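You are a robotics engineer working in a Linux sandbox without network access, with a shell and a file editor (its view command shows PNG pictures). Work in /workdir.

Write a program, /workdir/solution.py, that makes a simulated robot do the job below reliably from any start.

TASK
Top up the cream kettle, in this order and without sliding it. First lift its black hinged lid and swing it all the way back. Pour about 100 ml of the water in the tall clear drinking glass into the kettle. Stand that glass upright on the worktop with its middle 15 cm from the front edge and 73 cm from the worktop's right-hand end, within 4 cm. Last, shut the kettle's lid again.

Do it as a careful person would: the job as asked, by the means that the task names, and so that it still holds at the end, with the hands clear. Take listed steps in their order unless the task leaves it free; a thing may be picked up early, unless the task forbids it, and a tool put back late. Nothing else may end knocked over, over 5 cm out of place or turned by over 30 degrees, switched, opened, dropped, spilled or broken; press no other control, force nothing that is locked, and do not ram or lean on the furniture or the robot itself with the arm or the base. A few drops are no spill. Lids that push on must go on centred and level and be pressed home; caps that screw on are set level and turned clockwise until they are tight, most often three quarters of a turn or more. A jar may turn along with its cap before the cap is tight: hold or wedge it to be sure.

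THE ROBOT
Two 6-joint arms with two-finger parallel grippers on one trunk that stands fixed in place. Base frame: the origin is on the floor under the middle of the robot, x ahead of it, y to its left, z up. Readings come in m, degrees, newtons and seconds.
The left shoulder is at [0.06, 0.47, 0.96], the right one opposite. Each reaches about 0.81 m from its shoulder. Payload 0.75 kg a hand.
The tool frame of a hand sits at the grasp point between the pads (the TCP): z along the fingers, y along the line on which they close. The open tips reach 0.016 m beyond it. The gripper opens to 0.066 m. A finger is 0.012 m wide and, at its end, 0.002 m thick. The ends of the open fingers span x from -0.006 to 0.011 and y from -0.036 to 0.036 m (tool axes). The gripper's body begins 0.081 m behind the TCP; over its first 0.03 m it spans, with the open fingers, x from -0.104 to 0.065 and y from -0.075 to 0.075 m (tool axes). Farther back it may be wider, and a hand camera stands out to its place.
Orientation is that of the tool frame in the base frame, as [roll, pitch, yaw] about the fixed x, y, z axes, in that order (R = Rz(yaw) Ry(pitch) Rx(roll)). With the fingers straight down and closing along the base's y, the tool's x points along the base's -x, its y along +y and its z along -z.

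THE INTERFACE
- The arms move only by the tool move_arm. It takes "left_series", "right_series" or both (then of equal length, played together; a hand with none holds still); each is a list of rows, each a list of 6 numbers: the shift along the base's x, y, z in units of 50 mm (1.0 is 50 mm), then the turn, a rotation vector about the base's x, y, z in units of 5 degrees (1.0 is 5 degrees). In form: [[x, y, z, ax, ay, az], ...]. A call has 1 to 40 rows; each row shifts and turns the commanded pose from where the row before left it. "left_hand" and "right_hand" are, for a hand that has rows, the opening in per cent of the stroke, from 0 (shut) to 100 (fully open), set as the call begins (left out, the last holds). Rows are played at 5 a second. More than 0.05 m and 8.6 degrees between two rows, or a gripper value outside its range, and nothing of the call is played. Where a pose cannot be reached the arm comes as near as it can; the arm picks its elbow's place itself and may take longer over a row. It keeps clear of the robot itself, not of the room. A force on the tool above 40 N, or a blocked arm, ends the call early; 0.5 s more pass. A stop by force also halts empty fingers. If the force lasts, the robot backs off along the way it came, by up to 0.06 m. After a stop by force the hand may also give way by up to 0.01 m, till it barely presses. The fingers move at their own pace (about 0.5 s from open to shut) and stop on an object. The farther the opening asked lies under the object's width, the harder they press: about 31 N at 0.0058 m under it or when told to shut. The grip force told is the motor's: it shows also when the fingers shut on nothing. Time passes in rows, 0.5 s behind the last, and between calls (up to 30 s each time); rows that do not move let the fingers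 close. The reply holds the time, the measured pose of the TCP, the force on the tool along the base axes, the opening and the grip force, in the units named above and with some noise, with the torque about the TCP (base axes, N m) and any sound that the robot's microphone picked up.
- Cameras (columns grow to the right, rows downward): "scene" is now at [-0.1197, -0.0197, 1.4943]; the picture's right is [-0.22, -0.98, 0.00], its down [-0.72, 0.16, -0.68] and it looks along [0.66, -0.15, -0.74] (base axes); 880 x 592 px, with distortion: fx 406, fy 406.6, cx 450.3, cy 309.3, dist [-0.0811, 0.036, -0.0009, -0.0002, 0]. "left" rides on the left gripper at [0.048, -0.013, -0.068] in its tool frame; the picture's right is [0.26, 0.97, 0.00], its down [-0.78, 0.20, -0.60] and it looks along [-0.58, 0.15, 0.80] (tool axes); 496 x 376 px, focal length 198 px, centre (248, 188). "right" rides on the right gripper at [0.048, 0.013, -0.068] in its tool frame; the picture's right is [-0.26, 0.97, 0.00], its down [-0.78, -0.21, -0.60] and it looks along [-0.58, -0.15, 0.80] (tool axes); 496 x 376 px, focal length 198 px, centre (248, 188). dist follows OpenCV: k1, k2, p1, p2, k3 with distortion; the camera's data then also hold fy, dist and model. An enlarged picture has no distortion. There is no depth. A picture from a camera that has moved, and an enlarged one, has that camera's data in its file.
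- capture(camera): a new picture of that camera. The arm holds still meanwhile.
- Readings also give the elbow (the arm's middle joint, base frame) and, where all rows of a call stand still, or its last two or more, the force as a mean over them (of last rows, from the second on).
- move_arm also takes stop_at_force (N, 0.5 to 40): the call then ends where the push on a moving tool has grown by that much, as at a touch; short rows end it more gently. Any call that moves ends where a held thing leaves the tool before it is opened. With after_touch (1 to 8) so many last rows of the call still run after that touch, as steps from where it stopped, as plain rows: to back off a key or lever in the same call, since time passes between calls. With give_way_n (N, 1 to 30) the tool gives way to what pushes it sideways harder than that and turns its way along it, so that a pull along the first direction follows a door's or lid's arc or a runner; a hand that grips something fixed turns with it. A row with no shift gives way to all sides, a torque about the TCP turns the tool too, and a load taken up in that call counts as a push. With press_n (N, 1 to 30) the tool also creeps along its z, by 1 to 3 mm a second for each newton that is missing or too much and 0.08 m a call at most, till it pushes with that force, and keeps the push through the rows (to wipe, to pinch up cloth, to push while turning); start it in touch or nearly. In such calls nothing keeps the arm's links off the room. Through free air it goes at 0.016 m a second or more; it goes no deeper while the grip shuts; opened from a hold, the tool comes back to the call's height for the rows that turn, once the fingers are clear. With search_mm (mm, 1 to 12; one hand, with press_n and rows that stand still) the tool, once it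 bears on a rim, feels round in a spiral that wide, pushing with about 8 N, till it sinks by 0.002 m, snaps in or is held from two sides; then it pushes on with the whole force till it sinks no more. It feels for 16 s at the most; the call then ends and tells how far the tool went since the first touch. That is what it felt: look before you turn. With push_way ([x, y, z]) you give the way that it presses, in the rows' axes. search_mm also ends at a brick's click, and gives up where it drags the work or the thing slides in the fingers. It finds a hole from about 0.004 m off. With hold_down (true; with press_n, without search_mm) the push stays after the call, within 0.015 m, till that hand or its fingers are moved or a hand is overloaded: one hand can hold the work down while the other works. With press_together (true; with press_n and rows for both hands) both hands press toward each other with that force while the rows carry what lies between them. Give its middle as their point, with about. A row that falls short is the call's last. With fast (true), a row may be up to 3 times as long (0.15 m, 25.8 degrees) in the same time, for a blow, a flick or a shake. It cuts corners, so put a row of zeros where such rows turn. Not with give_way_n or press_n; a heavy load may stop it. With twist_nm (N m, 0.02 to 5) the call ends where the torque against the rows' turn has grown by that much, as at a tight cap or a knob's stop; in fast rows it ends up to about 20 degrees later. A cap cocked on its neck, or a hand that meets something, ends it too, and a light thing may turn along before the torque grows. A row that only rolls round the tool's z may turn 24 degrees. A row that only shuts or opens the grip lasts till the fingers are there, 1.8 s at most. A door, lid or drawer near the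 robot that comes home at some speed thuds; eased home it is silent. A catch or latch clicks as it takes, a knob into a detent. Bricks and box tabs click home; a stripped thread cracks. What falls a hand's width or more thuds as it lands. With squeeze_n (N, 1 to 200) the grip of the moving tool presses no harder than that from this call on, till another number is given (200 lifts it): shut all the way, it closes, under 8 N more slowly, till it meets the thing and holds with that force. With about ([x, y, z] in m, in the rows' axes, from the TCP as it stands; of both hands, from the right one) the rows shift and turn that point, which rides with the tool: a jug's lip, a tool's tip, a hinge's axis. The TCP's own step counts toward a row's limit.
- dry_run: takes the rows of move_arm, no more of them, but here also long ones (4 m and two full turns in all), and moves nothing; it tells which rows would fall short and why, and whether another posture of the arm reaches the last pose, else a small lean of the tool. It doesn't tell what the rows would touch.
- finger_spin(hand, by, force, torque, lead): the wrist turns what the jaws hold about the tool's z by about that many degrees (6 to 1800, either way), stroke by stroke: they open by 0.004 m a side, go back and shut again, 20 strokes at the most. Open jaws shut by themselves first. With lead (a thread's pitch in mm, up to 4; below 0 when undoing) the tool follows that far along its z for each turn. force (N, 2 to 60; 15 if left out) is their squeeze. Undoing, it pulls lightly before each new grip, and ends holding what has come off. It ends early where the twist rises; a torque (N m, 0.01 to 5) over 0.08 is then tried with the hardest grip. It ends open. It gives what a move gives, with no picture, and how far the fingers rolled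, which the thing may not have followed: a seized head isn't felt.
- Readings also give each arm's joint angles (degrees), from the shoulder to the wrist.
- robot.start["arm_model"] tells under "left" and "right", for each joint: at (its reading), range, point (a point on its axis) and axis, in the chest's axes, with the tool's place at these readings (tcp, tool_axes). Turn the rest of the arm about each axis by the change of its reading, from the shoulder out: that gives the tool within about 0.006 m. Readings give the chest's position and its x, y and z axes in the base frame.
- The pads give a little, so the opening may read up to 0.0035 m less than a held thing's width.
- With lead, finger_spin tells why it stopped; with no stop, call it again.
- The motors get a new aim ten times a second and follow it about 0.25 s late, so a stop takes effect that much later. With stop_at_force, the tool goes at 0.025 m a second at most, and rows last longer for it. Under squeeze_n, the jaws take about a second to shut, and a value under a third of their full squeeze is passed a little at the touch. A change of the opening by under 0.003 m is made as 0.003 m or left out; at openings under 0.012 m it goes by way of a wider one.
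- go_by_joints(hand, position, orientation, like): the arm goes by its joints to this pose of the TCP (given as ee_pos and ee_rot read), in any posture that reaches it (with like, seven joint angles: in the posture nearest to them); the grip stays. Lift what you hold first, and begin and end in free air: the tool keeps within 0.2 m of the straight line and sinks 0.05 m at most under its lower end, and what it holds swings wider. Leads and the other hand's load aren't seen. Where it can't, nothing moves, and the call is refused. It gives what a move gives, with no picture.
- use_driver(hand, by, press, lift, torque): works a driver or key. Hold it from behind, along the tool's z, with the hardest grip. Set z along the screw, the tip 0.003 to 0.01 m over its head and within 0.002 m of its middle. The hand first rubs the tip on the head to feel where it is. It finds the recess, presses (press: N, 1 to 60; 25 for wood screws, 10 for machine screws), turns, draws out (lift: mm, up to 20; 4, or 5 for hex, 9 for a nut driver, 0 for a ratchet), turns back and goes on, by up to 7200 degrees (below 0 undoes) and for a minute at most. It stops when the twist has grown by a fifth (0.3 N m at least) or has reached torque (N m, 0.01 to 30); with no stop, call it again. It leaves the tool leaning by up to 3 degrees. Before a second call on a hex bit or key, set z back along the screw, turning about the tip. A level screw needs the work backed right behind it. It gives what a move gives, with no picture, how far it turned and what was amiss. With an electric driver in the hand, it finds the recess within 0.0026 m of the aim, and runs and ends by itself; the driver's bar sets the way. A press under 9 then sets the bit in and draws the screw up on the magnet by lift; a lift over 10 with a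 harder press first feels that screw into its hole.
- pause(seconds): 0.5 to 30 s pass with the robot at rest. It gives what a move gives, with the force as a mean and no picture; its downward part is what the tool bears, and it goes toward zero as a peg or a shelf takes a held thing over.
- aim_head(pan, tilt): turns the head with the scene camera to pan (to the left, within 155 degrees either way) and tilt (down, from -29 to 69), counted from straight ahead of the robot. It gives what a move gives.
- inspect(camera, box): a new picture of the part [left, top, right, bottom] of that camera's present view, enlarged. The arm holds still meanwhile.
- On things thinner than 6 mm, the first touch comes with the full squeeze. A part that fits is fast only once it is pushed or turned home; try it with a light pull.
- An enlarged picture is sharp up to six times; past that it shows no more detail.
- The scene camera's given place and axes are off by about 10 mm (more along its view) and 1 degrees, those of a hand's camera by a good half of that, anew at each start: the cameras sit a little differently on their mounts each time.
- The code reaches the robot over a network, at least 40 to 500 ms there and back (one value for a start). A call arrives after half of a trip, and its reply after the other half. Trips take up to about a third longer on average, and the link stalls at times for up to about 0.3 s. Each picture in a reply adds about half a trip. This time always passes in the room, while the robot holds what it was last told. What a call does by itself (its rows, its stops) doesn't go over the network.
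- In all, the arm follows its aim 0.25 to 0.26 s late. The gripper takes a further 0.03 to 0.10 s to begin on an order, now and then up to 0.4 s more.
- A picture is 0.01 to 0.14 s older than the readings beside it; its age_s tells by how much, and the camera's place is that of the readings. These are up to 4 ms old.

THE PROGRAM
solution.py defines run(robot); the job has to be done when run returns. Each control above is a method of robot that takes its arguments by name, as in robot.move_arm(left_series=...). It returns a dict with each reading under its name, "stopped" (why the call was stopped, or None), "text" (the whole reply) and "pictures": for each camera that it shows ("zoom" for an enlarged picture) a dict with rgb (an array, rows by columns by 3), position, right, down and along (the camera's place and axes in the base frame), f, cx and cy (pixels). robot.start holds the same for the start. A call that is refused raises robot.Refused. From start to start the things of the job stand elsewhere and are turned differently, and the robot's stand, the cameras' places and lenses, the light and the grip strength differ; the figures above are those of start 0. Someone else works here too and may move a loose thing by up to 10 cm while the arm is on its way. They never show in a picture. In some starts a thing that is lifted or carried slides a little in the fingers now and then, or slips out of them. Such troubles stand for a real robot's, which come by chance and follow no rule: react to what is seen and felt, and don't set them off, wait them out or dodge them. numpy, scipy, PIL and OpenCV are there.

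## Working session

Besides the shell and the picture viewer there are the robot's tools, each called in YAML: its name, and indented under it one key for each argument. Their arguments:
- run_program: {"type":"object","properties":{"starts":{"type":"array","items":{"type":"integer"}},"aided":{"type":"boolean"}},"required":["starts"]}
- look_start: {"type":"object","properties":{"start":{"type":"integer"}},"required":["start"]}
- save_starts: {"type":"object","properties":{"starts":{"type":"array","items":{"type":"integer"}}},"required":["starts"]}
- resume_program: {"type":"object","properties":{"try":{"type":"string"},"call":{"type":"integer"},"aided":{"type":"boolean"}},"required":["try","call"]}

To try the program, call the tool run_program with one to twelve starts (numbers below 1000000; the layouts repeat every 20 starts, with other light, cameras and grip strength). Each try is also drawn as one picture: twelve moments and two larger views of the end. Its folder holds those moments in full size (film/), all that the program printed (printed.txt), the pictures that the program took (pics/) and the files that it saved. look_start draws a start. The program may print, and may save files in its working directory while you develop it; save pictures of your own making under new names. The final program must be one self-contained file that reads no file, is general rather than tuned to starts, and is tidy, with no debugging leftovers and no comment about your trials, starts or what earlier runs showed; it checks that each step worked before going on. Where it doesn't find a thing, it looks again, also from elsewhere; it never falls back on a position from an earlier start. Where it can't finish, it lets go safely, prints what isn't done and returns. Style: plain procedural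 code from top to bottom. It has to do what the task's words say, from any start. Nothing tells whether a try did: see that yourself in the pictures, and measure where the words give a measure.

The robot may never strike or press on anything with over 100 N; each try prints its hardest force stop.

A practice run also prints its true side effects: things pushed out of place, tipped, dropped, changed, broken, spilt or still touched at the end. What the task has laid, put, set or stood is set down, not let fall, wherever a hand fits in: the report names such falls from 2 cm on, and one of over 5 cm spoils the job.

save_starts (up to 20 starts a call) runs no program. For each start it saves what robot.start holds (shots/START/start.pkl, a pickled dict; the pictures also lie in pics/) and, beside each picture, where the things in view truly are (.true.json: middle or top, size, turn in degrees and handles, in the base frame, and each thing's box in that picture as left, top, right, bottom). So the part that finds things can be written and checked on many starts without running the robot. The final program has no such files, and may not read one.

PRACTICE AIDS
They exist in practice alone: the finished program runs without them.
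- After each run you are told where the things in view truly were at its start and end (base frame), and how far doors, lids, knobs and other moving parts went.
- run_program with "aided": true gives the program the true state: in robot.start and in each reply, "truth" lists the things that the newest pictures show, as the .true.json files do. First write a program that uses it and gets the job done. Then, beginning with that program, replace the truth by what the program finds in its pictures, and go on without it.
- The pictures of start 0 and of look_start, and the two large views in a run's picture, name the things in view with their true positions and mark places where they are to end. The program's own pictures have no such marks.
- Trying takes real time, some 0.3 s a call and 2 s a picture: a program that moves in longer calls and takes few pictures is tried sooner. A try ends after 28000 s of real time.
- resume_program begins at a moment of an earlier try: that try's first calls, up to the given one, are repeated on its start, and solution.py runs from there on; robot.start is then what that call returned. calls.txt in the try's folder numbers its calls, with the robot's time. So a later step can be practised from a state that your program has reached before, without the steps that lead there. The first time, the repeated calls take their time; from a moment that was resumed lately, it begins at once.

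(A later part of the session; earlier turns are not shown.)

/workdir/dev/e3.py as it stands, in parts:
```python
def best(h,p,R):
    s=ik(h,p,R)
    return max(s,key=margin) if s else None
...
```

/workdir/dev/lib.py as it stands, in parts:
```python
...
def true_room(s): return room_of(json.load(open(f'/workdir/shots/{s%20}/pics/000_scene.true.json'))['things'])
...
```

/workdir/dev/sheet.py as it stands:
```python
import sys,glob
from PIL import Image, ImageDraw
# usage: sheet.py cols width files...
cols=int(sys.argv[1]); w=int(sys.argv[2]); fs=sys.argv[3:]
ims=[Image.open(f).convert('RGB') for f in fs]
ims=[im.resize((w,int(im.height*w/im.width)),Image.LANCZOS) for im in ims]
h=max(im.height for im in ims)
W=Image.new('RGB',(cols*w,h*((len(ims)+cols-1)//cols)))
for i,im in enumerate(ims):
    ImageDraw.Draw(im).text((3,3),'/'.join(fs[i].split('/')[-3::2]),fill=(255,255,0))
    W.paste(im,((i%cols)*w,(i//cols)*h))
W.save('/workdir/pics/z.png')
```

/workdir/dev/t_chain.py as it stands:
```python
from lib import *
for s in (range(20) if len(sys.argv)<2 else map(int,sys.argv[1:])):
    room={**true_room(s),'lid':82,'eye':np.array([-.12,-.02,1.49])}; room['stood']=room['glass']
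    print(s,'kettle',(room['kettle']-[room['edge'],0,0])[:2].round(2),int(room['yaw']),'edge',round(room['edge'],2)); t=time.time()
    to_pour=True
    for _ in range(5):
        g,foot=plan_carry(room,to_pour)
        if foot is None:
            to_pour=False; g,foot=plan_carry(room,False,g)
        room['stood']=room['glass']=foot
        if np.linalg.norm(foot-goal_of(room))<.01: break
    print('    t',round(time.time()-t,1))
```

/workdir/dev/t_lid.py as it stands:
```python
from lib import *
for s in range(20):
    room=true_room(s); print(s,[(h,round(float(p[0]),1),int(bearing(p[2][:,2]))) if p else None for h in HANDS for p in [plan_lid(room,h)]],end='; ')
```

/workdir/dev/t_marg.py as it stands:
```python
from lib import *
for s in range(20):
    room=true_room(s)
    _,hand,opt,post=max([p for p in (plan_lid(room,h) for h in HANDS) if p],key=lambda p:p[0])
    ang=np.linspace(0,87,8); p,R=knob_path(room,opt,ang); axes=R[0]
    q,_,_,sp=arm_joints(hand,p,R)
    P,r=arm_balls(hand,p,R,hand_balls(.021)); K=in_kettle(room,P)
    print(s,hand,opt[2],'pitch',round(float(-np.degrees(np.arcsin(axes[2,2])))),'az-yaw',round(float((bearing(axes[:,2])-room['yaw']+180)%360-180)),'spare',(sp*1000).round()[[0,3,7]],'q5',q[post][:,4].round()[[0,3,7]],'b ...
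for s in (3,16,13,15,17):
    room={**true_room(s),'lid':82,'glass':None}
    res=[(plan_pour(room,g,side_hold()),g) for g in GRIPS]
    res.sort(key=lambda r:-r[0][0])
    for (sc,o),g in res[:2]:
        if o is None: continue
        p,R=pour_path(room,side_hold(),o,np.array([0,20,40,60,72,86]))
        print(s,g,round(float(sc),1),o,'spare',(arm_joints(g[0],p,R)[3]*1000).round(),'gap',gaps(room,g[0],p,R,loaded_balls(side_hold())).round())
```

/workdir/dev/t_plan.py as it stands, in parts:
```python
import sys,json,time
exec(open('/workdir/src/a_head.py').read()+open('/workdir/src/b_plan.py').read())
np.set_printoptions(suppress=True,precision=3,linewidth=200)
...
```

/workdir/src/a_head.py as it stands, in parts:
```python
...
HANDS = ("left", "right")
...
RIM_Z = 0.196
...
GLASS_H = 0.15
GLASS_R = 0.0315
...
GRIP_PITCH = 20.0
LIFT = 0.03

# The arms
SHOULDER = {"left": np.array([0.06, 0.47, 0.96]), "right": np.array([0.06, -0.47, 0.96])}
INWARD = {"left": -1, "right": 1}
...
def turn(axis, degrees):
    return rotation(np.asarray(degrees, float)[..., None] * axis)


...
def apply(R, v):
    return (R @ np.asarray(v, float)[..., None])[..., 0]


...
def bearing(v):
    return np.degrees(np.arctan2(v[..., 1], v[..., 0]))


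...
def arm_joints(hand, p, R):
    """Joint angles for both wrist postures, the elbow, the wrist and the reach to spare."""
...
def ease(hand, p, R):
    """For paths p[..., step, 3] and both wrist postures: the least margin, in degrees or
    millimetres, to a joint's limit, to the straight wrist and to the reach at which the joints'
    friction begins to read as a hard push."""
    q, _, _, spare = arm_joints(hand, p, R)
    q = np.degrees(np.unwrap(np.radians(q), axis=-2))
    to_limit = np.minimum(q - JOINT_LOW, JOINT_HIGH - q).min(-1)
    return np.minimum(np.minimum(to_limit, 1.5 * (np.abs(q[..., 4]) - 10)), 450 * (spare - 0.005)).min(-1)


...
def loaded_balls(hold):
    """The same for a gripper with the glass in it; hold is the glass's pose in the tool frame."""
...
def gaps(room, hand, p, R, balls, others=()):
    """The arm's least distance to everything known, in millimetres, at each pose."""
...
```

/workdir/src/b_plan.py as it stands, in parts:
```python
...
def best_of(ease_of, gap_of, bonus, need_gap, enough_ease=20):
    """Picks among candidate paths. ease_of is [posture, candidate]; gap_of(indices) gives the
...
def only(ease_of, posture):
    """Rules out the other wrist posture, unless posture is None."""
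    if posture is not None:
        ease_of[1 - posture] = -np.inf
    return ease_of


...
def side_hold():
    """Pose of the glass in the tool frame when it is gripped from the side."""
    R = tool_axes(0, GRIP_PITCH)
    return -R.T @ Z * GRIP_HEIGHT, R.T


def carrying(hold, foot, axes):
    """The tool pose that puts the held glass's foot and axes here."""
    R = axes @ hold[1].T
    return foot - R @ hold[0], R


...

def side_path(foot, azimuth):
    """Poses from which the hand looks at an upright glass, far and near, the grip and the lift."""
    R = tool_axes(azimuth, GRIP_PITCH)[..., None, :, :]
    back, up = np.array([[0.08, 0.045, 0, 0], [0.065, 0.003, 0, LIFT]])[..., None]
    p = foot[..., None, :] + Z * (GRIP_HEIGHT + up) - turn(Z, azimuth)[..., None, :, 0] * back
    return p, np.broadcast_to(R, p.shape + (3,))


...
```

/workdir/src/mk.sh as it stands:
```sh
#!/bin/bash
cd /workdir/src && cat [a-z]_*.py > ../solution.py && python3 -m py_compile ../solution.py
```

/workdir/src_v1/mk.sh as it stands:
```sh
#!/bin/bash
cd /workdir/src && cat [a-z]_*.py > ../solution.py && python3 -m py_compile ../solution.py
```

```bash
cd /workdir && sed -i 's/450 \* (spare - 0.005)/800 * (spare - 0.02)/' src/a_head.py && cd dev && cat > t_p3.py <<'E'
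from lib import *
def pour_path(room, hold, option, tilts):
    azimuth, side, skew, from_lid, lip_z, out, up, back, along = (np.asarray(option)[..., k, None] for k in range(9))
    tilt_axis = turn(Z, azimuth + skew)[..., 0]
    foot_way = side[..., None] * np.cross(Z, tilt_axis)
    tip = turn(tilt_axis, side * tilts)
    way_to_go = np.clip(1 - np.asarray(tilts) / 58, 0, 1)[:, None]
    lip = (room["kettle"] + Z * (RIM_Z + lip_z[..., None]) - turn(Z, room["yaw"])[:, 0] * from_lid[..., None]
           + foot_way * (0.012 + out[..., None] * way_to_go ** 2) + Z * up[..., None] * way_to_go-tilt_axis*(along[...,None]+back[...,None]*way_to_go**2))
    return carrying(hold, lip - apply(tip, Z * GLASS_H - foot_way * GLASS_R), tip @ turn(Z, azimuth))
hold=side_hold(); rng=np.random.default_rng(0)
lo=np.array([-40,-1,-40,0,.04,0,0,0,-.01]); hi=np.array([60,1,40,.028,.085,.14,.14,.08,.015])
for s in (3,16):
    room={**true_room(s),'lid':82,'glass':None}
    for hand in HANDS:
        az0=bearing(room["kettle"] - SHOULDER[hand]); best=None
        for it in range(6):
            U=rng.uniform(lo,hi,(4000,9)) if it<2 else np.clip(best[1]+rng.normal(size=(1500,9))*(hi-lo)*.12,lo,hi)
            options=U.copy(); options[:,1]=np.sign(U[:,1]); options[:,0]=az0+INWARD[hand]*U[:,0]
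            p,R=pour_path(room,hold,options,np.array([0, 10, 20, 30, 40, 50, 60, 72, 82]))
            b=best_of(ease(hand,p,R),lambda i:gaps(room,hand,p[i],R[i],loaded_balls(hold)).min(1),np.zeros(len(options)),24)
            if b and (not best or b[0]>best[0]): best=(b[0],U[b[1]],p[b[1]],R[b[1]],b[2])
        sc,o,p,R,post=best; q,_,_,sp=arm_joints(hand,p,R)
        print(s,hand,round(float(sc),1),o.round(3),'post',post,'spare',(sp*1000).round()[::2],'gap',gaps(room,hand,p,R,loaded_balls(hold)).round()[::2],'q4',q[post][::4,3].round(),'q5',q[post][::4,4].round())
E
python3 t_p3.py;  python3 t_marg.py | tail -10
```

```text
3 left 19.5 [1.764 0.838 4.848 0.024 0.075 0.109 0.048 0.079 0.015] post 0 spare [85. 64. 49. 46. 45.] gap [90. 63. 37. 33. 24.] q4 [ 48. -12. -56.] q5 [32. 25. 24.]
3 right 19.6 [32.656 -1.    -2.369  0.028  0.067  0.04   0.023  0.074  0.011] post 0 spare [50. 46. 46. 52. 61.] gap [30. 24. 25. 30. 24.] q4 [66. 59. 76.] q5 [63. 42. 26.]
16 left 20.0 [ 1.937  0.027 10.169  0.016  0.078  0.068  0.093  0.063  0.013] post 0 spare [77. 58. 48. 50. 45.] gap [62. 44. 42. 43. 32.] q4 [ 33. -14. -53.] q5 [34. 32. 34.]
3 ('left', 1, 0) -14.6 [-45.6966   1.       0.       0.016    0.08     0.13     0.02  ] spare [26. 39. 41. 42. 41. 41.] gap [35. 44. 20. 19. 24. 17.]
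3 ('left', -1, 1) -22.9 [-32.6966   1.       0.       0.024    0.05     0.07     0.08  ] spare [42. 44. 45. 49. 47. 45.] gap [38. 16.  5.  6.  7. 10.]
16 ('left', -1, 1) 3.0 [-20.6034   1.       0.       0.024    0.065    0.1      0.04  ] spare [81. 67. 55. 50. 47. 44.] gap [52. 38. 22. 22. 23. 22.]
16 ('left', 1, 0) -6.9 [-40.6034   1.       0.       0.024    0.08     0.1      0.04  ] spare [31. 42. 48. 51. 51. 51.] gap [53. 35. 33. 40. 41. 39.]
13 ('left', 1, 0) 13.5 [-57.0781   1.      20.       0.024    0.05     0.07     0.08  ] spare [101. 105. 108. 110. 105. 101.] gap [30. 30. 28. 23. 34. 27.]
13 ('left', -1, 1) -14.5 [-23.0781   1.       0.       0.024    0.05     0.07     0.08  ] spare [137. 135. 135. 138. 135. 131.] gap [38. 15.  4.  6.  7. 10.]
15 ('right', 1, 0) 11.5 [ 53.8911  -1.     -20.       0.024    0.065    0.07     0.08  ] spare [52. 55. 57. 58. 53. 49.] gap [26. 29. 32. 31. 42. 55.]
15 ('right', -1, 1) 5.8 [19.8911 -1.      0.      0.016   0.08    0.1     0.04  ] spare [104.  90.  78.  73.  70.  66.] gap [44. 26. 27. 39. 42. 45.]
17 ('right', 1, 0) 12.5 [ 41.6675  -1.     -20.       0.016    0.065    0.1      0.04  ] spare [98. 89. 76. 66. 58. 50.] gap [47. 28. 24. 32. 36. 24.]
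17 ('right', -1, 1) 1.8 [14.6675 -1.      0.      0.024   0.065   0.07    0.08  ] spare [90. 87. 86. 89. 86. 82.] gap [34. 35. 19. 22. 23. 23.]Traceback (most recent call last):
  File "/workdir/dev/t_p3.py", line 18, in <module>
    U=rng.uniform(lo,hi,(4000,9)) if it<2 else np.clip(best[1]+rng.normal(size=(1500,9))*(hi-lo)*.12,lo,hi)
                                                       ~~~~^^^
TypeError: 'NoneType' object is not subscriptable
```

```bash
cd /workdir && python3 - <<'E'
s=open('src/b_plan.py').read()
old=s[s.index("def pour_path"):s.index("def side_path")]
new='''def pour_path(room, hold, option, tilts):
    """Tool poses that bring the lip over the kettle while tilting the glass. An option gives the
    fingers' azimuth, the side to which the foot swings, the tilt axis's skew, the lip's place over
    the mouth, and its shift from there when upright; both toward the foot, toward the arm and up."""
    option, tilts = np.asarray(option)[..., None, :], np.asarray(tilts)
    azimuth, side = option[..., 0], np.sign(option[..., 1])
    axis = turn(Z, azimuth + option[..., 2])[..., 0]
    foot_way = side[..., None] * np.cross(Z, axis)
    tip = turn(axis, side * tilts)
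    shift = option[..., 3:6] + option[..., 6:9] * np.clip(1 - tilts[:, None] / 58, 0, 1) ** [2, 2, 1]
    lip = (room["kettle"] + Z * (RIM_Z + shift[..., 2:]) + foot_way * (STREAM_THROW + shift[..., :1])
           - axis * shift[..., 1:2])
    return carrying(hold, lip - apply(tip, Z * GLASS_H - foot_way * GLASS_R), tip @ turn(Z, azimuth))


def plan_pour(room, grip, hold):
    """How the glass can be poured from with this grip: the score and the option for pour_path."""
    hand, way, posture = grip
    low, high = np.array([[-10, -1, -25, -0.024, -0.024, 0.04, 0, 0, 0], [70, 1, 25, 0.024, 0.024, 0.085, 0.14, 0.08, 0.14]])
    dice, found = np.random.default_rng(0), (-np.inf, None, None)
    for stride in (1, 1, 0.2, 0.15, 0.1, 0.07):
        if stride == 1 or found[1] is None:
            drawn = dice.uniform(low, high, (1500, 9))
        else:
            drawn = np.clip(found[2] + stride * (high - low) * dice.normal(size=(500, 9)), low, high)
        options = np.c_[bearing(room["kettle"] - SHOULDER[hand]) + way * INWARD[hand] * drawn[:, 0], drawn[:, 1:]]
        p, R = pour_path(room, hold, options, [0, 10, 20, 30, 40, 50, 60, 72, 84])
        roll = arm_joints(hand, p[:, 0], R[:, 0])[0][posture, :, 3]
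        margin = np.where(roll * way * (1 - 2 * posture) > 10, only(ease(hand, p, R), posture), -np.inf)
        bonus = (9 + 3 * way - 0.1 * np.abs(drawn[:, 2]) - (np.hypot(drawn[:, 3], drawn[:, 4]) / 0.012) ** 2
                 - 200 * drawn[:, 5] - 5 * drawn[:, 6:].sum(1))
        best = best_of(np.where(np.minimum(margin, 20) + bonus > found[0], margin, -np.inf),
                       lambda i: gaps({**room, "glass": None}, hand, p[i], R[i], loaded_balls(hold)).min(1), bonus, 24)
        if best and best[0] > found[0]:
            found = best[0], options[best[1]], drawn[best[1]]
    return found[:2]


'''
s=s.replace(old,new)
open('src/b_plan.py','w').write(s)
s=open('src/a_head.py').read()
s=s.replace("LIFT = 0.03\n","LIFT = 0.03\nSTREAM_THROW = 0.012\n")
open('src/a_head.py','w').write(s)
E
cd dev && python3 t_marg.py | tail -10; python3 t_chain.py | cut -c1-150 | grep -v "pour -inf"
```

```text
3 ('left', 1, 0) 13.9 [-56.0988   0.5618   8.212    0.024    0.0056   0.0616   0.0868   0.0071   0.004 ] spare [51. 53. 51. 48. 47. 47.] gap [30. 30. 24. 36. 33. 23.]
3 ('right', 1, 0) 11.7 [77.3845 -0.327   8.7045  0.024   0.0161  0.0644  0.0119  0.08    0.0473] spare [46. 46. 48. 55. 56. 58.] gap [28. 28. 29. 24. 26. 30.]
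16 ('left', 1, 0) 16.6 [-51.7282   0.3691  11.525    0.0094   0.0123   0.0577   0.       0.0769   0.1387] spare [72. 54. 49. 58. 56. 55.] gap [51. 25. 29. 24. 35. 24.]
16 ('left', -1, 1) 8.3 [-24.2272   0.1537  -3.9458   0.024    0.012    0.056    0.0749   0.       0.0759] spare [70. 73. 76. 82. 81. 80.] gap [44. 40. 32. 24. 26. 25.]
13 ('left', 1, 0) 16.0 [-67.2818   0.0826  22.0585   0.0207   0.0031   0.0476   0.0898   0.0516   0.1154] spare [ 90.  93.  98. 109. 107. 106.] gap [75. 51. 35. 24. 33. 28.]
13 ('left', 1, 1) 11.5 [-81.9682   0.0367  16.2838   0.0092   0.0191   0.0684   0.0463   0.0661   0.097 ] spare [ 62.  64.  73.  91.  95. 103.] gap [45. 26. 26. 31. 43. 40.]
15 ('right', 1, 0) 16.8 [ 51.774   -0.4824 -13.8111  -0.0004  -0.0001   0.0621   0.1293   0.0439   0.1111] spare [51. 54. 56. 62. 59. 56.] gap [72. 38. 28. 24. 35. 44.]
15 ('right', 1, 1) 14.7 [88.9073  0.3039  1.0268  0.0159  0.024   0.0512  0.1117  0.0407  0.0906] spare [142.  97.  69.  60.  54.  47.] gap [92. 58. 28. 24. 27. 26.]
17 ('right', 1, 0) 16.5 [ 44.6673  -0.5916 -16.4134   0.0154   0.0079   0.0531   0.0559   0.0413   0.138 ] spare [80. 77. 80. 89. 84. 80.] gap [58. 37. 35. 24. 34. 26.]
17 ('right', -1, 1) 9.1 [21.1306 -0.1919  4.9762  0.0171  0.0125  0.0621  0.0351  0.0545  0.0824] spare [132. 118. 114. 119. 118. 118.] gap [25. 32. 29. 26. 27. 23.]
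0 kettle [ 0.15 -0.09] 68 edge 0.29
    carry plan ('right', 1, 1) 18.0 pour 18.0 [ 0.445 -0.25   0.91 ] 18.83 18.83
    t 2.3
1 kettle [ 0.19 -0.03] -70 edge 0.24
    carry plan ('right', -1, 0) 10.72 pour 9.81 [0.315 0.09  0.91 ] 17.83 17.83
    carry plan ('left', 1, 1) 18.06 pour 18.06 [0.315 0.09  0.91 ] 18.83 18.83
    t 4.1
2 kettle [0.18 0.02] -24 edge 0.24
    carry plan ('right', 1, 1) 17.38 pour 17.38 [ 0.415 -0.32   0.91 ] 18.83 18.83
    t 2.0
3 kettle [ 0.16 -0.05] -165 edge 0.34
    carry plan ('right', 1, 0) 11.75 pour 11.75 [ 0.455 -0.37   0.91 ] 18.83 18.83
    t 3.2
4 kettle [ 0.12 -0.03] 27 edge 0.24
    carry plan ('right', 1, 1) 17.01 pour 17.01 [ 0.355 -0.2    0.91 ] 18.83 18.83
    t 2.5
5 kettle [ 0.17 -0.04] -107 edge 0.29
    carry plan ('right', -1, 0) 9.52 pour 4.65 [0.385 0.09  0.91 ] 17.83 17.14
    carry plan ('left', 1, 0) 16.72 pour 16.72 [0.385 0.09  0.91 ] 18.83 17.24
    t 5.0
6 kettle [ 0.13 -0.07] 21 edge 0.34
    carry plan ('right', 1, 1) 16.94 pour 16.94 [ 0.515 -0.27   0.91 ] 18.83 18.83
    t 2.4
7 kettle [ 0.09 -0.09] 92 edge 0.24
    carry plan ('right', 1, 0) 18.0 pour 18.0 [ 0.375 -0.29   0.91 ] 18.83 18.83
    t 3.0
8 kettle [ 0.11 -0.1 ] 20 edge 0.29
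    carry plan ('right', 1, 1) 17.02 pour 17.02 [ 0.465 -0.34   0.91 ] 18.83 18.83
    t 2.2
9 kettle [ 0.11 -0.12] 19 edge 0.24
    carry plan ('right', 1, 1) 16.84 pour 16.84 [ 0.335 -0.31   0.91 ] 18.8 18.8
    t 2.1
10 kettle [ 0.15 -0.02] 133 edge 0.24
    carry plan ('right', 1, 0) 15.99 pour 15.99 [ 0.355 -0.3    0.91 ] 18.83 18.83
    t 3.0
11 kettle [0.19 0.05] -104 edge 0.24
    carry plan ('right', -1, 0) 9.74 pour -2.87 [0.315 0.16  0.91 ] 17.83 17.8
    carry plan ('left', 1, 0) 17.02 pour 17.02 [0.315 0.16  0.91 ] 18.83 18.83
    t 4.6
12 kettle [ 0.15 -0.09] 79 edge 0.34
    carry plan ('right', 1, 0) 17.42 pour 17.42 [ 0.535 -0.35   0.91 ] 18.83 18.83
    t 2.3
13 kettle [0.21 0.05] -156 edge 0.24
    carry plan ('left', 1, 0) 15.96 pour 15.96 [0.315 0.2   0.91 ] 18.83 18.83
    t 5.4
14 kettle [ 0.18 -0.05] 96 edge 0.29
    carry plan ('right', 1, 1) 17.58 pour 17.58 [ 0.445 -0.32   0.91 ] 18.83 18.83
    t 2.4
15 kettle [ 0.19 -0.02] 104 edge 0.34
    carry plan ('right', 1, 0) 16.79 pour 16.79 [ 0.435 -0.24   0.91 ] 18.83 18.83
    t 2.3
16 kettle [ 0.2 -0. ] -142 edge 0.34
    carry plan ('left', 1, 0) 16.56 pour 16.56 [0.415 0.13  0.91 ] 18.83 17.92
    t 4.3
17 kettle [ 0.21 -0.07] 135 edge 0.34
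    carry plan ('right', 1, 0) 16.5 pour 16.5 [ 0.475 -0.25   0.91 ] 18.83 18.83
    t 2.0
18 kettle [ 0.13 -0.03] 68 edge 0.24
    carry plan ('right', 1, 1) 18.0 pour 18.0 [ 0.395 -0.24   0.91 ] 18.83 18.83
    t 2.8
19 kettle [ 0.11 -0.03] -95 edge 0.34
    carry plan ('right', -1, 0) 9.56 pour 6.44 [0.395 0.13  0.91 ] 17.83 16.78
    carry plan ('left', 1, 0) 17.37 pour 17.37 [0.415 0.13  0.91 ] 18.83 18.83
    t 4.8
```

```bash
cd /workdir && python3 dev/sheet.py 3 500 runs/013_start1/d05_kettle.jpg runs/013_start1/d*pouring.jpg runs/013_start2/d12_pouring.jpg
```

```text
(no output)
```

View /workdir/pics/z.png

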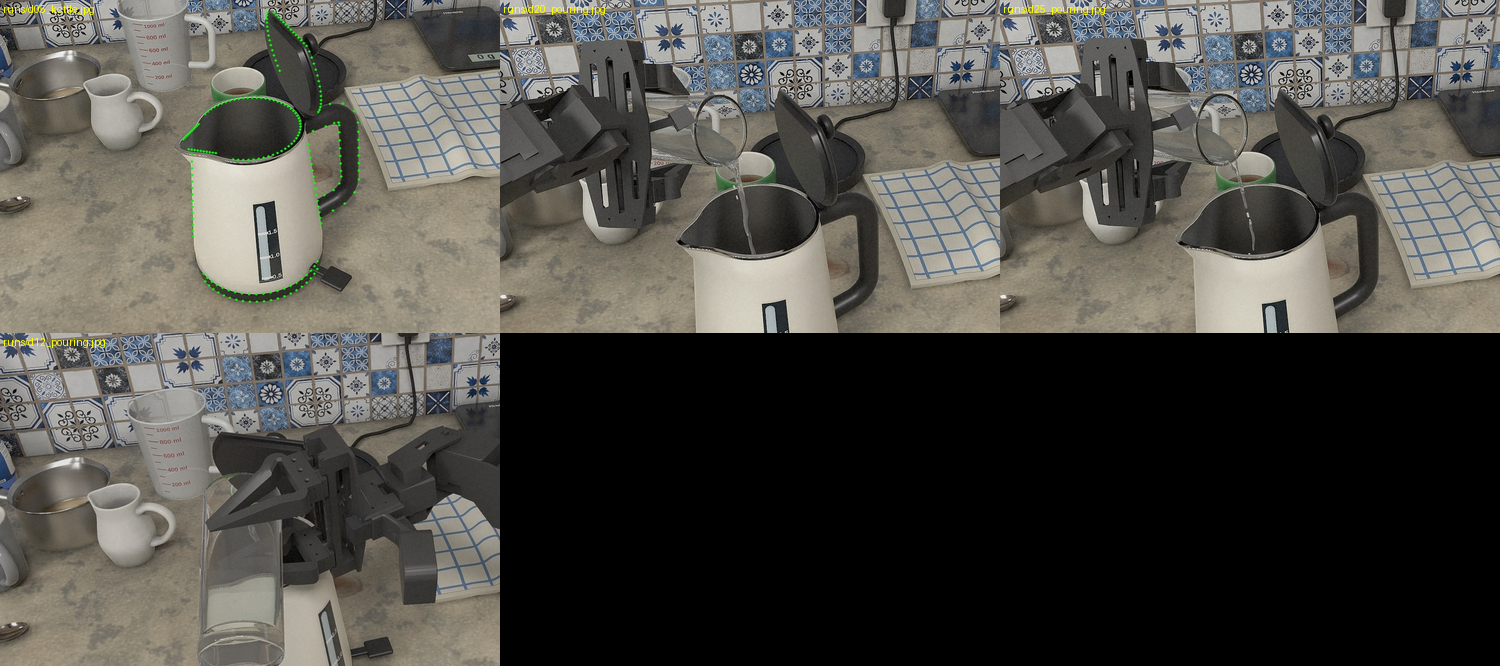

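```bash
cd /workdir && sed -i 's/-25, -0.024, -0.024, 0.04, 0, 0, 0\], \[70, 1, 25, 0.024, 0.024, 0.085/-25, -0.02, -0.02, 0.04, 0, 0, 0], [70, 1, 25, 0.02, 0.02, 0.085/' src/b_plan.py
src/mk.sh && cd dev && python3 t_lid.py && python3 t_chain.py 3 | cut -c1-150
```

```text
Traceback (most recent call last):
  File "/workdir/dev/t_lid.py", line 3, in <module>
    room=true_room(s); print(s,[(h,round(float(p[0]),1),int(bearing(p[2][:,2]))) if p else None for h in HANDS for p in [plan_lid(room,h)]],end='; ')
                                                                    ~~~~^^^^^
IndexError: too many indices for array: array is 1-dimensional, but 2 were indexed
```

run_program:
  starts: [26,23,36,32,20,28,22,33]

```text
start 26: the program ran to its end; ended at 104 s after 70 calls; force stops 0; side effects: none; picture: runs/014_start26/film.png
truly, at the start (base frame, m): kettle lid middle [0.473, -0.065, 1.109], turned to -0.0 degrees (shut 0.0, open 82.0); tall glass middle [0.509, -0.27, 0.985], turned 173.0 degrees; kettle middle [0.499, -0.056, 1.008], turned 21.0 degrees; deep worktop top [0.72, 0.12, 0.91], turned -90.0 degrees
truly, at the end (base frame, m): kettle lid middle [0.521, -0.048, 1.166], turned to 81.7 degrees (shut 0.0, open 82.0); tall glass middle [0.509, -0.27, 0.985], turned 173.0 degrees; kettle middle [0.501, -0.055, 1.008], turned 20.0 degrees; deep worktop top [0.72, 0.12, 0.91], turned -90.0 degrees; dish towel middle [0.745, -0.372, 0.914], its own corners [[0.611, -0.21, 0.913], [0.621, -0.544, 0.913], [0.879, -0.533, 0.913], [0.867, -0.199, 0.914]], 99% lying open; tea drawer middle [0.54, -0.161, 0.747], slid to 0.0 (shut 0.0, open 0.4)
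truly, parts that move: kettle lid turns from 0 (shut) to 82 (open) degrees: -0 at the start, -0 to 81.7 on the way, 81.7 at the end; tea drawer slides from 0 (shut) to 400 (open) mm: 0 at the start, 0 to 0 on the way, 0 at the end
the kettle is not where it was
the glass is not where it was
the glass is not where it was
the glass is not where it was

start 23: the program ran to its end; ended at 255 s after 142 calls; force stops 0; side effects: none; picture: runs/014_start23/film.png
truly, at the start (base frame, m): kettle lid middle [0.498, -0.052, 1.109], turned to -0.0 degrees (shut 0.0, open 82.0); tall glass middle [0.461, -0.372, 0.985], turned -24.0 degrees; kettle middle [0.471, -0.059, 1.008], turned -165.0 degrees; deep worktop top [0.72, 0.12, 0.91], turned -90.0 degrees
truly, at the end (base frame, m): kettle lid middle [0.493, -0.055, 1.109], turned to -0.0 degrees (shut 0.0, open 82.0); tall glass middle [0.473, 0.147, 0.985], turned 23.0 degrees; kettle middle [0.466, -0.064, 1.008], turned -160.0 degrees; deep worktop top [0.72, 0.12, 0.91], turned -90.0 degrees
truly, parts that move: kettle lid turns from 0 (shut) to 82 (open) degrees: -0 at the start, -0 to 82 on the way, -0 at the end; kettle switch turns from 0 (shut) to 14 (open) degrees: -0 at the start, -0 to -0 on the way, 0 at the end; tea drawer slides from 0 (shut) to 400 (open) mm: 0 at the start, 0 to 0 on the way, 0 at the end; cutlery drawer slides from 0 (shut) to 400 (open) mm: 0 at the start, 0 to 0 on the way, 0 at the end
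done

start 36: the program ran to its end; ended at 237 s after 102 calls; force stops 0; side effects: none; picture: runs/014_start36/film.png
truly, at the start (base frame, m): kettle lid middle [0.538, -0.007, 1.109], turned to -0.0 degrees (shut 0.0, open 82.0); tall glass middle [0.507, -0.236, 0.985], turned -1.0 degrees; kettle middle [0.515, -0.023, 1.008], turned -142.0 degrees; deep worktop top [0.72, 0.12, 0.91], turned -90.0 degrees
truly, at the end (base frame, m): kettle lid middle [0.534, -0.006, 1.109], turned to -0.0 degrees (shut 0.0, open 82.0); tall glass middle [0.484, 0.149, 0.985], turned 59.0 degrees; kettle middle [0.512, -0.022, 1.008], turned -143.0 degrees; deep worktop top [0.72, 0.12, 0.91], turned -90.0 degrees
truly, parts that move: kettle lid turns from 0 (shut) to 82 (open) degrees: -0 at the start, -0 to 81.9 on the way, -0 at the end; kettle switch turns from 0 (shut) to 14 (open) degrees: -0 at the start, -0 to -0 on the way, 0 at the end; tea drawer slides from 0 (shut) to 400 (open) mm: 0 at the start, 0 to 0 on the way, 0 at the end; cutlery drawer slides from 0 (shut) to 400 (open) mm: 0 at the start, 0 to 0 on the way, 0 at the end
done

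start 32: the program ran to its end; ended at 200 s after 104 calls; force stops 0; side effects: none; picture: runs/014_start32/film.png
truly, at the start (base frame, m): kettle lid middle [0.486, -0.086, 1.109], turned to -0.0 degrees (shut 0.0, open 82.0); tall glass middle [0.527, -0.349, 0.985], turned 56.0 degrees; kettle middle [0.492, -0.058, 1.008], turned 79.0 degrees; deep worktop top [0.72, 0.12, 0.91], turned -90.0 degrees
truly, at the end (base frame, m): kettle lid middle [0.495, -0.037, 1.166], turned to 81.9 degrees (shut 0.0, open 82.0); tall glass middle [0.525, -0.342, 0.985], turned 55.0 degrees; kettle middle [0.492, -0.058, 1.008], turned 79.0 degrees; deep worktop top [0.72, 0.12, 0.91], turned -90.0 degrees; dish towel middle [0.745, -0.372, 0.914], its own corners [[0.611, -0.21, 0.913], [0.621, -0.544, 0.913], [0.879, -0.533, 0.913], [0.867, -0.199, 0.914]], 99% lying open; tea drawer middle [0.54, -0.161, 0.747], slid to 0.0 (shut 0.0, open 0.4)
truly, parts that move: kettle lid turns from 0 (shut) to 82 (open) degrees: -0 at the start, -0 to 82 on the way, 81.9 at the end; tea drawer slides from 0 (shut) to 400 (open) mm: 0 at the start, 0 to 0 on the way, 0 at the end; kettle switch turns from 0 (shut) to 14 (open) degrees: 0 at the start, 0 to 0 on the way, 0 at the end; kitchen scale tare button slides from 0 (shut) to 2 (open) mm: -0 at the start, -0 to -0 on the way, -0 at the end
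the glass is not where it was
the glass is not where it was
the glass is not where it was
the glass is not where it was

start 20: the program ran to its end; ended at 182 s after 98 calls; force stops 0; side effects: none; picture: runs/014_start20/film.png
truly, at the start (base frame, m): kettle lid middle [0.438, -0.089, 1.109], turned to -0.0 degrees (shut 0.0, open 82.0); tall glass middle [0.45, -0.25, 0.985], turned -62.0 degrees; kettle middle [0.449, -0.063, 1.008], turned 68.0 degrees; deep worktop top [0.67, 0.12, 0.91], turned -90.0 degrees; dirty teaspoon middle [0.6, 0.34, 0.917], turned -78.0 degrees
truly, at the end (base frame, m): kettle lid middle [0.455, -0.043, 1.166], turned to 81.9 degrees (shut 0.0, open 82.0); tall glass middle [0.339, 0.185, 0.985], turned -43.0 degrees; kettle middle [0.447, -0.063, 1.008], turned 66.0 degrees; deep worktop top [0.67, 0.12, 0.91], turned -90.0 degrees; dirty teaspoon middle [0.6, 0.34, 0.917], turned -78.0 degrees; dirty mug middle [0.715, 0.325, 0.957], turned -140.0 degrees; kettle switch middle [0.545, -0.079, 0.932], turned to 0.0 degrees (shut 0.0, open 14.0); milk jug middle [0.735, 0.145, 0.96], turned -110.0 degrees; dirty cereal bowl middle [0.702, 0.482, 0.95], turned -90.0 degrees; cutlery drawer middle [0.493, 0.534, 0.748], slid to 0.0 (shut 0.0, open 0.4)
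truly, parts that move: kettle lid turns from 0 (shut) to 82 (open) degrees: -0 at the start, -0 to 82 on the way, 81.9 at the end; tea drawer slides from 0 (shut) to 400 (open) mm: 0 at the start, 0 to 0 on the way, 0 at the end; cutlery drawer slides from 0 (shut) to 400 (open) mm: 0 at the start, 0 to 0 on the way, 0 at the end; kettle switch turns from 0 (shut) to 14 (open) degrees: 0 at the start, 0 to 0 on the way, 0 at the end
the glass is not where it was
the glass is not where it was
the glass is not where it was
the glass is not where it was

start 28: the program ran to its end; ended at 125 s after 67 calls; force stops 0; side effects: none; picture: runs/014_start28/film.png
truly, at the start (base frame, m): kettle lid middle [0.407, -0.102, 1.109], turned to -0.0 degrees (shut 0.0, open 82.0); tall glass middle [0.474, -0.349, 0.985], turned 32.0 degrees; kettle middle [0.433, -0.093, 1.008], turned 20.0 degrees; deep worktop top [0.67, 0.07, 0.91], turned -90.0 degrees; dirty teaspoon middle [0.6, 0.29, 0.917], turned -78.0 degrees
truly, at the end (base frame, m): kettle lid middle [0.452, -0.086, 1.166], turned to 82.0 degrees (shut 0.0, open 82.0); tall glass middle [0.474, -0.349, 0.985], turned 32.0 degrees; kettle middle [0.432, -0.093, 1.008], turned 19.0 degrees; deep worktop top [0.67, 0.07, 0.91], turned -90.0 degrees; kettle switch middle [0.486, -0.177, 0.932], turned to 0.0 degrees (shut 0.0, open 14.0); dish towel middle [0.695, -0.422, 0.914], its own corners [[0.561, -0.26, 0.913], [0.571, -0.594, 0.913], [0.829, -0.583, 0.913], [0.817, -0.249, 0.914]], 99% lying open; tea drawer middle [0.49, -0.211, 0.747], slid to 0.0 (shut 0.0, open 0.4)
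truly, parts that move: kettle lid turns from 0 (shut) to 82 (open) degrees: -0 at the start, -0 to 82 on the way, 82 at the end; tea drawer slides from 0 (shut) to 400 (open) mm: 0 at the start, 0 to 0 on the way, 0 at the end; kettle switch turns from 0 (shut) to 14 (open) degrees: 0 at the start, 0 to 0 on the way, 0 at the end
the glass is not where it was
the glass is not where it was
the glass is not where it was
the glass is not where it was

start 22: the program ran to its end; ended at 121 s after 80 calls; force stops 0; side effects: none; picture: runs/014_start22/film.png
truly, at the start (base frame, m): kettle lid middle [0.423, 0.02, 1.109], turned to -0.0 degrees (shut 0.0, open 82.0); tall glass middle [0.411, -0.327, 0.985], turned -132.0 degrees; kettle middle [0.449, 0.008, 1.008], turned -24.0 degrees; deep worktop top [0.62, 0.17, 0.91], turned -90.0 degrees; dirty teaspoon middle [0.55, 0.39, 0.917], turned -78.0 degrees; dirty cereal bowl middle [0.652, 0.532, 0.95], turned -90.0 degrees; dirty side plate middle [0.655, 0.535, 0.92], turned -50.0 degrees; dirty mug middle [0.665, 0.375, 0.957], turned -140.0 degrees; dish towel middle [0.645, -0.322, 0.914], its own corners [[0.511, -0.16, 0.913], [0.521, -0.494, 0.913], [0.779, -0.483, 0.913], [0.767, -0.149, 0.914]], 99% lying open; cutlery drawer middle [0.443, 0.584, 0.748], slid to 0.0 (shut 0.0, open 0.4)
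truly, at the end (base frame, m): kettle lid middle [0.42, 0.021, 1.109], turned to -0.0 degrees (shut 0.0, open 82.0); tall glass middle [0.411, -0.327, 0.985], turned -132.0 degrees; kettle middle [0.445, 0.01, 1.008], turned -22.0 degrees; deep worktop top [0.62, 0.17, 0.91], turned -90.0 degrees; kettle switch middle [0.431, -0.088, 0.932], turned to 0.0 degrees (shut 0.0, open 14.0); tea mug middle [0.665, 0.04, 0.957], turned 140.0 degrees; dirty teaspoon middle [0.55, 0.39, 0.917], turned -78.0 degrees; milk jug middle [0.685, 0.195, 0.96], turned -110.0 degrees; dirty cereal bowl middle [0.652, 0.532, 0.95], turned -90.0 degrees; dirty side plate middle [0.655, 0.535, 0.92], turned -50.0 degrees; dirty mug middle [0.665, 0.375, 0.957], turned -140.0 degrees; tea drawer middle [0.44, -0.111, 0.747], slid to 0.0 (shut 0.0, open 0.4); cutlery drawer middle [0.443, 0.584, 0.748], slid to 0.0 (shut 0.0, open 0.4)
truly, parts that move: kettle lid turns from 0 (shut) to 82 (open) degrees: -0 at the start, -0 to 0.2 on the way, -0 at the end; cutlery drawer slides from 0 (shut) to 400 (open) mm: 0 at the start, 0 to 0 on the way, 0 at the end; kettle switch turns from 0 (shut) to 14 (open) degrees: -0 at the start, -0 to -0 on the way, 0 at the end; tea drawer slides from 0 (shut) to 400 (open) mm: 0 at the start, 0 to 0 on the way, 0 at the end
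the right arm was stopped: stopped in row 4 (right hand): the held thing left the tool; the commanded pose is now the measured one
the right arm was stopped: stopped in row 17 (right hand): the held thing left the tool; the commanded pose is now the measured one
the right arm was stopped: stopped in row 4 (right hand): the held thing left the tool; the commanded pose is now the measured one
the right arm was stopped: stopped in row 12 (right hand): the held thing left the tool; the commanded pose is now the measured one

start 33: the program crashed; ended at 159 s after 85 calls; force stops 0; side effects: none; picture: runs/014_start33/film.png
truly, at the start (base frame, m): kettle lid middle [0.451, 0.044, 1.109], turned to -0.0 degrees (shut 0.0, open 82.0); tall glass middle [0.413, -0.167, 0.985], turned 175.0 degrees; kettle middle [0.425, 0.033, 1.008], turned -156.0 degrees; deep worktop top [0.62, 0.17, 0.91], turned -90.0 degrees; dirty teaspoon middle [0.55, 0.39, 0.917], turned -78.0 degrees; dirty cereal bowl middle [0.652, 0.532, 0.95], turned -90.0 degrees; kettle switch middle [0.364, 0.112, 0.932], turned to -0.0 degrees (shut 0.0, open 14.0); dirty side plate middle [0.655, 0.535, 0.92], turned -50.0 degrees; dirty mug middle [0.665, 0.375, 0.957], turned -140.0 degrees; cutlery drawer middle [0.443, 0.584, 0.748], slid to 0.0 (shut 0.0, open 0.4); dish towel middle [0.645, -0.322, 0.914], its own corners [[0.511, -0.16, 0.913], [0.521, -0.494, 0.913], [0.779, -0.483, 0.913], [0.767, -0.149, 0.914]], 99% lying open
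truly, at the end (base frame, m): kettle lid middle [0.407, 0.029, 1.165], turned to 74.4 degrees (shut 0.0, open 82.0); tall glass middle [0.31, 0.195, 0.985], turned -139.0 degrees; kettle middle [0.42, 0.035, 1.008], turned -161.0 degrees; deep worktop top [0.62, 0.17, 0.91], turned -90.0 degrees; dirty cereal bowl middle [0.652, 0.532, 0.95], turned -90.0 degrees; dirty teaspoon middle [0.55, 0.39, 0.917], turned -78.0 degrees
truly, parts that move: kettle lid turns from 0 (shut) to 82 (open) degrees: -0 at the start, -0 to 74.4 on the way, 74.4 at the end; kettle switch turns from 0 (shut) to 14 (open) degrees: -0 at the start, -0 to -0 on the way, 0 at the end; cutlery drawer slides from 0 (shut) to 400 (open) mm: 0 at the start, 0 to 0 on the way, 0 at the end; tea drawer slides from 0 (shut) to 400 (open) mm: 0 at the start, 0 to 0 on the way, 0 at the end
the kettle is not where it was
Traceback (most recent call last):
  File "solution.py", line 1372, in run
    if next_step(bot, room):
       ~~~~~~~~~^^^^^^^^^^^
  File "solution.py", line 1336, in next_step
    take_glass(bot, room, grip)
    ~~~~~~~~~~^^^^^^^^^^^^^^^^^
  File "solution.py", line 1195, in take_glass
    travel(bot, room, hand, (p[0], R[0]), grip[2])
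    ~~~~~~^^^^^^^^^^^^^^^^^^^^^^^^^^^^^^^^^^^^^^^^
  File "solution.py", line 991, in travel
    call(bot, "go_by_joints", hand=hand, position=p.tolist(), like=np.insert(folded(wanted), 2, 0).tolist(),
    ~~~~^^^^^^^^^^^^^^^^^^^^^^^^^^^^^^^^^^^^^^^^^^^^^^^^^^^^^^^^^^^^^^^^^^^^^^^^^^^^^^^^^^^^^^^^^^^^^^^^^^^^
  File "solution.py", line 1389, in call
    _calls[0]+=1; r=_call(bot,name,**a)
                    ~~~~~^^^^^^^^^^^^^^
  File "solution.py", line 897, in call
    reply = getattr(bot["robot"], name)(**arguments)
Refused: it found no way there; nothing moved
```

```bash
cd /workdir; for s in 26 32 20 28; do echo == $s; grep -v "^\[.*\] d.. \(kettle\|glass\) \[" runs/014_start$s/log.txt | cut -c1-170 | head -32; done
```

```text
== 26
[6] corner ((0.3410000000000002), (-0.5799999999999997)) head [ 0.0001 -0.0002 -0.0289 -0.0411 -0.918   0.7525]
[10] STEP poured 0.0 lid 0 to goal [ 0.0176 -0.4212  0.    ]
[13] mount left [ 0.0016 -0.0026  0.0001] [(0.9868421052631579), (0.5657894736842105)]
[13] d03 knob look left 0.96 [-0.0157 -0.0108 -0.0076] [ 4.0249 -3.3584 -0.0205]
[15] d04 knob look left 0.34 [-0.0104  0.0012 -0.004 ] [ 1.6559 -1.4592 -0.0023]
[16] d05 TROUBLE the kettle is not where it was
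[19] d06 recover
[25] STEP poured -0.005 lid 0 to goal [ 0.0177 -0.4212  0.    ]
[27] d09 knob look left 0.96 [-0.0148 -0.0111 -0.0084] [ 3.8363 -2.934  -0.0083]
[29] d10 knob look left 0.6 [-0.012  -0.0031 -0.0078] [ 1.8457 -2.7183 -0.0107]
[32] knob grip 0.024
[33] swung 0.024 4.6 [-15.6, 9.1, -3.2]
[34] STOPPED move_arm stopped in row 12 (left hand): the held thing left the tool; the commanded pose is now the measured one
[35] d11 swung 0.0 24.5 [2.9, -1.9, 1.5]
[37] released []
[42] STEP poured -0.068 lid 82.0 to goal [ 0.0175 -0.4212  0.    ]
[42] carry plan ('right', 1, 1) 16.976 pour 16.976 [ 0.516 -0.27   0.91 ] 18.831 18.831
[45] mount right [0.0055 0.0004 0.0038] [(1.0), (1.0)]
[45] d14 glass look right 0.229 0.458 [-0.0142  0.0023  0.0173] [ 0.7274  0.5852 -0.0003] 0.073
[46] d15 TROUBLE the glass is not where it was
[49] d16 recover
[55] STEP poured -0.047 lid 82.0 to goal [ 0.0175 -0.4211  0.    ]
[55] carry plan ('right', 1, 1) 16.976 pour 16.976 [ 0.516 -0.27   0.91 ] 18.831 18.831
[57] d19 glass look right 0.229 0.5 [-0.014   0.0018  0.0172] [1.1118 0.6213 0.0001] 0.073
[58] d20 TROUBLE the glass is not where it was
[61] d21 recover
[67] STEP poured -0.05 lid 82.0 to goal [ 0.0176 -0.4211  0.    ]
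[67] carry plan ('right', 1, 1) 16.976 pour 16.976 [ 0.516 -0.27   0.91 ] 18.831 18.831
[69] d24 glass look right 0.292 0.521 [-0.0147  0.0017  0.0166] [ 1.0224 -0.0449 -0.0006] 0.073
[70] d25 TROUBLE the glass is not where it was
== 32
[6] corner ((0.3410000000000002), (-0.5779999999999997)) head [ 0.0044  0.0063 -0.0219  0.1688  0.1944  0.7185]
[10] STEP poured 0.0 lid 0 to goal [ 0.0363 -0.5011  0.    ]
[13] mount left [ 0.0002  0.0035 -0.0024] [(1.0), (0.34210526315789475)]
[13] d03 knob look left 0.963 [0.0037 0.0028 0.0005] [-0.2882  2.2677 -1.4605]
[15] d04 knob look left 0.84 [0.0018 0.003  0.0002] [-0.8044  1.7561 -0.5531]
[17] knob grip 0.024
[18] swung 0.023 2.6 [4.3, -7.1, 6.8]
[20] d05 swung 0.021 1.8 [4.9, -6.4, 7.3]
[22] released []
[27] STEP poured 0.001 lid 82.0 to goal [ 0.0364 -0.5011  0.    ]
[27] carry plan ('right', 1, 1) 17.789 pour 17.789 [ 0.536 -0.348  0.91 ] 18.831 18.831
[30] mount right [-0.0016  0.0042 -0.0061] [(1.0), (1.0)]
[30] d08 glass look right 0.167 0.792 [ 0.0024 -0.002   0.0033] [ 1.2839 -0.0074 -0.0001] 0.072
[31] d09 TROUBLE the glass is not where it was
[34] d10 recover
[40] STEP poured -0.023 lid 82.0 to goal [ 0.0363 -0.5011  0.    ]
[40] carry plan ('right', 1, 1) 17.463 pour 17.463 [ 0.536 -0.348  0.91 ] 18.831 18.831
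[42] d13 glass look right 0.208 0.958 [ 0.0038 -0.0074  0.0066] [ 2.8059  1.8305 -0.0001] 0.073
[45] d14 glass look right 0.104 0.729 [ 0.0054 -0.0079  0.0058] [ 1.2881  0.2568 -0.0003] 0.072
[47] d15 glass look right 0.052 0.875 [ 0.0051 -0.0066  0.0053] [ 2.1491  0.8441 -0.0005] 0.073
[48] at glass [-0.0003 -0.0008  0.0003] [-14.3, -0.1, 0.0]
[49] glass grip 0.061 26.8
[51] d16 held right [-1.3701  4.4708 -9.5256] [-1.4499 -1.6615  0.0045] 0.875 0.061
[51] pour plan 17.882 [81.0002  0.0766  7.3443  0.0007  0.0071  0.0585  0.0946  0.0486  0.1221]
[53] d17 kettle check [-0.0001  0.0001 -0.0008 -0.1366 -0.1213 -0.0632  0.7064] 0.717 0.619
[54] d18 held right [-3.5183  0.0734  2.7401] [-0.0929  0.0013 -0.0011] 0.812 0.061
[57] d19 pouring 78.669
[58] tilt 78.669 reached 78.791 [-0.0008  0.0016  0.0018] []
[61] d20 held right [ 2.7073 -2.95   -2.8108] [ 0.5716 -0.4371  0.003 ] 0.854 0.061
[63] d21 held right [ 1.2162 -0.2219 -1.4037] [ 0.1476 -0.2065  0.0009] 0.854 0.061
[63] d22 level 0.929 likely 69.684 seen 71.913
[63] poured 95.841 lag 0.254
== 20
[6] corner ((0.29100000000000015), (-0.5799999999999997)) head [ 0.0108 -0.0093 -0.0092  0.7422 -0.4005 -0.7561]
[10] STEP poured 0.0 lid 0 to goal [ 0.0091 -0.4012  0.    ]
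[13] mount left [-0.0001 -0.0048 -0.0021] [(0.9736842105263158), (0.8289473684210527)]
[13] d03 knob look left 0.86 [-0.0118 -0.0105  0.0063] [ 1.9955 -1.8942 -0.0012]
[15] d04 knob look left 0.7 [-0.0117 -0.0096  0.0063] [ 1.8832 -1.9747  0.0015]
[17] knob grip 0.022
[18] swung 0.022 3.6 [10.9, -17.8, 0.3]
[20] d05 swung 0.022 1.9 [10.2, -17.8, -1.2]
[22] released []
[27] STEP poured -0.046 lid 81 to goal [ 0.0091 -0.4011  0.    ]
[27] carry plan ('right', 1, 1) 18.1 pour 18.1 [ 0.446 -0.25   0.91 ] 18.831 18.831
[30] mount right [-0.002  -0.0009  0.0028] [(1.0), (0.9473684210526315)]
[30] d08 glass look right 0.792 0.729 [-0.013   0.0049  0.0011] [-1.0563 -0.7177 -0.0001] 0.066
[33] d09 glass look right 0.26 0.729 [-0.0106  0.0073 -0.0026] [ 2.0385 -1.0493  0.0004] 0.066
[36] d10 glass look right 0.156 0.771 [-0.0109  0.0092 -0.003 ] [ 2.0448 -0.985   0.0003] 0.066
[37] at glass [ 0.0003 -0.     -0.0012] [-9.6, -5.6, 1.3]
[38] glass grip 0.06 20.3
[40] d11 held right [10.7302 -6.3436  0.1455] [-1.2739  0.0874 -0.0029] 0.917 0.06
[40] pour plan 19.621 [72.5589  1.     10.2487  0.0087  0.0015  0.0482  0.0824  0.071   0.0791]
[42] d12 kettle check [ 0.0001  0.0005 -0.0012 -0.4021  0.068  -0.0297 -0.141 ] 0.62 0.286
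[43] d13 held right [-1.488   0.9203  2.0135] [0.9151 0.0165 0.0138] 0.875 0.06
[46] d14 pouring 77.082
[47] tilt 77.082 reached 77.078 [0.0002 0.0011 0.003 ] []
[50] d15 held right [ 1.2653 -1.6243 -1.6313] [-0.4304 -0.0717  0.0014] 0.938 0.06
[52] d16 held right [ 1.3734 -0.303  -1.6657] [-0.3617 -0.0573 -0.    ] 0.917 0.06
[52] d17 level 0.522 likely 84.968 seen 84.335
[52] poured 97.596 lag -0.07
[52] carry plan ('right', 1, 1) 6.157 pour -inf [0.346 0.19  0.91 ] 18.831 7.516
[54] d18 held right [-0.5434 -0.0195  0.4324] [ 1.3883 -0.105   0.0141] 0.958 0.06
[56] d19 held right [ 4.0419  1.9497 -5.3492] [ 0.5119  0.1631 -0.0001] 0.917 0.06
[57] near [ 0.0009  0.0002 -0.0044] [11.8, 18.0, -6.1]
[58] down [ 0.0005 -0.0005 -0.0081] [7.8, 13.1, -2.0]
== 28
[6] corner ((0.29100000000000015), (-0.6299999999999998)) head [ 0.0005  0.007  -0.0151  0.1383  1.0681  0.3482]
[10] STEP poured 0.0 lid 0 to goal [ 0.0328 -0.4488  0.    ]
[13] mount left [-0.0042  0.0002 -0.0017] [(0.881578947368421), (0.6842105263157895)]
[13] d03 knob look left 0.87 [-0.0013 -0.0004  0.0006] [ 0.9226  0.8001 -0.8948]
[15] d04 knob look left 0.84 [-0.0002  0.0008  0.0003] [ 0.6901  0.9359 -0.9185]
[17] knob grip 0.023
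[18] swung 0.022 4.8 [2.3, -5.2, 9.0]
[20] d05 swung 0.023 2.9 [-0.1, 0.1, 9.9]
[22] released []
[27] STEP poured 0.012 lid 82.0 to goal [ 0.0328 -0.4488  0.    ]
[27] carry plan ('right', 1, 1) 16.878 pour 16.878 [ 0.466 -0.34   0.91 ] 18.831 18.831
[30] mount right [ 0.0056  0.0023 -0.0038] [(1.0), (1.0)]
[30] d08 glass look right 0.125 0.729 [-0.0024 -0.0086  0.0213] [ 1.1724 -0.0867  0.0004] 0.078
[31] d09 TROUBLE the glass is not where it was
[34] d10 recover
[40] STEP poured -0.058 lid 82.0 to goal [ 0.0328 -0.4489  0.    ]
[40] carry plan ('right', 1, 1) 16.878 pour 16.878 [ 0.466 -0.34   0.91 ] 18.831 18.831
[42] d13 glass look right 0.083 0.667 [-0.0012 -0.0075  0.0183] [1.837  0.2384 0.0006] 0.079
[43] d14 TROUBLE the glass is not where it was
[46] d15 recover
[52] STEP poured -0.059 lid 82.0 to goal [ 0.0328 -0.4489  0.    ]
[52] carry plan ('right', 1, 1) 16.878 pour 16.878 [ 0.466 -0.34   0.91 ] 18.831 18.831
[54] d18 glass look right 0.104 0.646 [-0.0016 -0.0068  0.0184] [ 1.2563 -0.0145 -0.0001] 0.079
[55] d19 TROUBLE the glass is not where it was
[58] d20 recover
[64] STEP poured -0.018 lid 82.0 to goal [ 0.0329 -0.449   0.    ]
[64] carry plan ('right', 1, 1) 16.878 pour 16.878 [ 0.466 -0.34   0.91 ] 18.831 18.831
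[66] d23 glass look right 0.083 0.771 [-0.0022 -0.0073  0.0189] [ 1.2855 -0.3089 -0.    ] 0.079
[67] d24 TROUBLE the glass is not where it was
```

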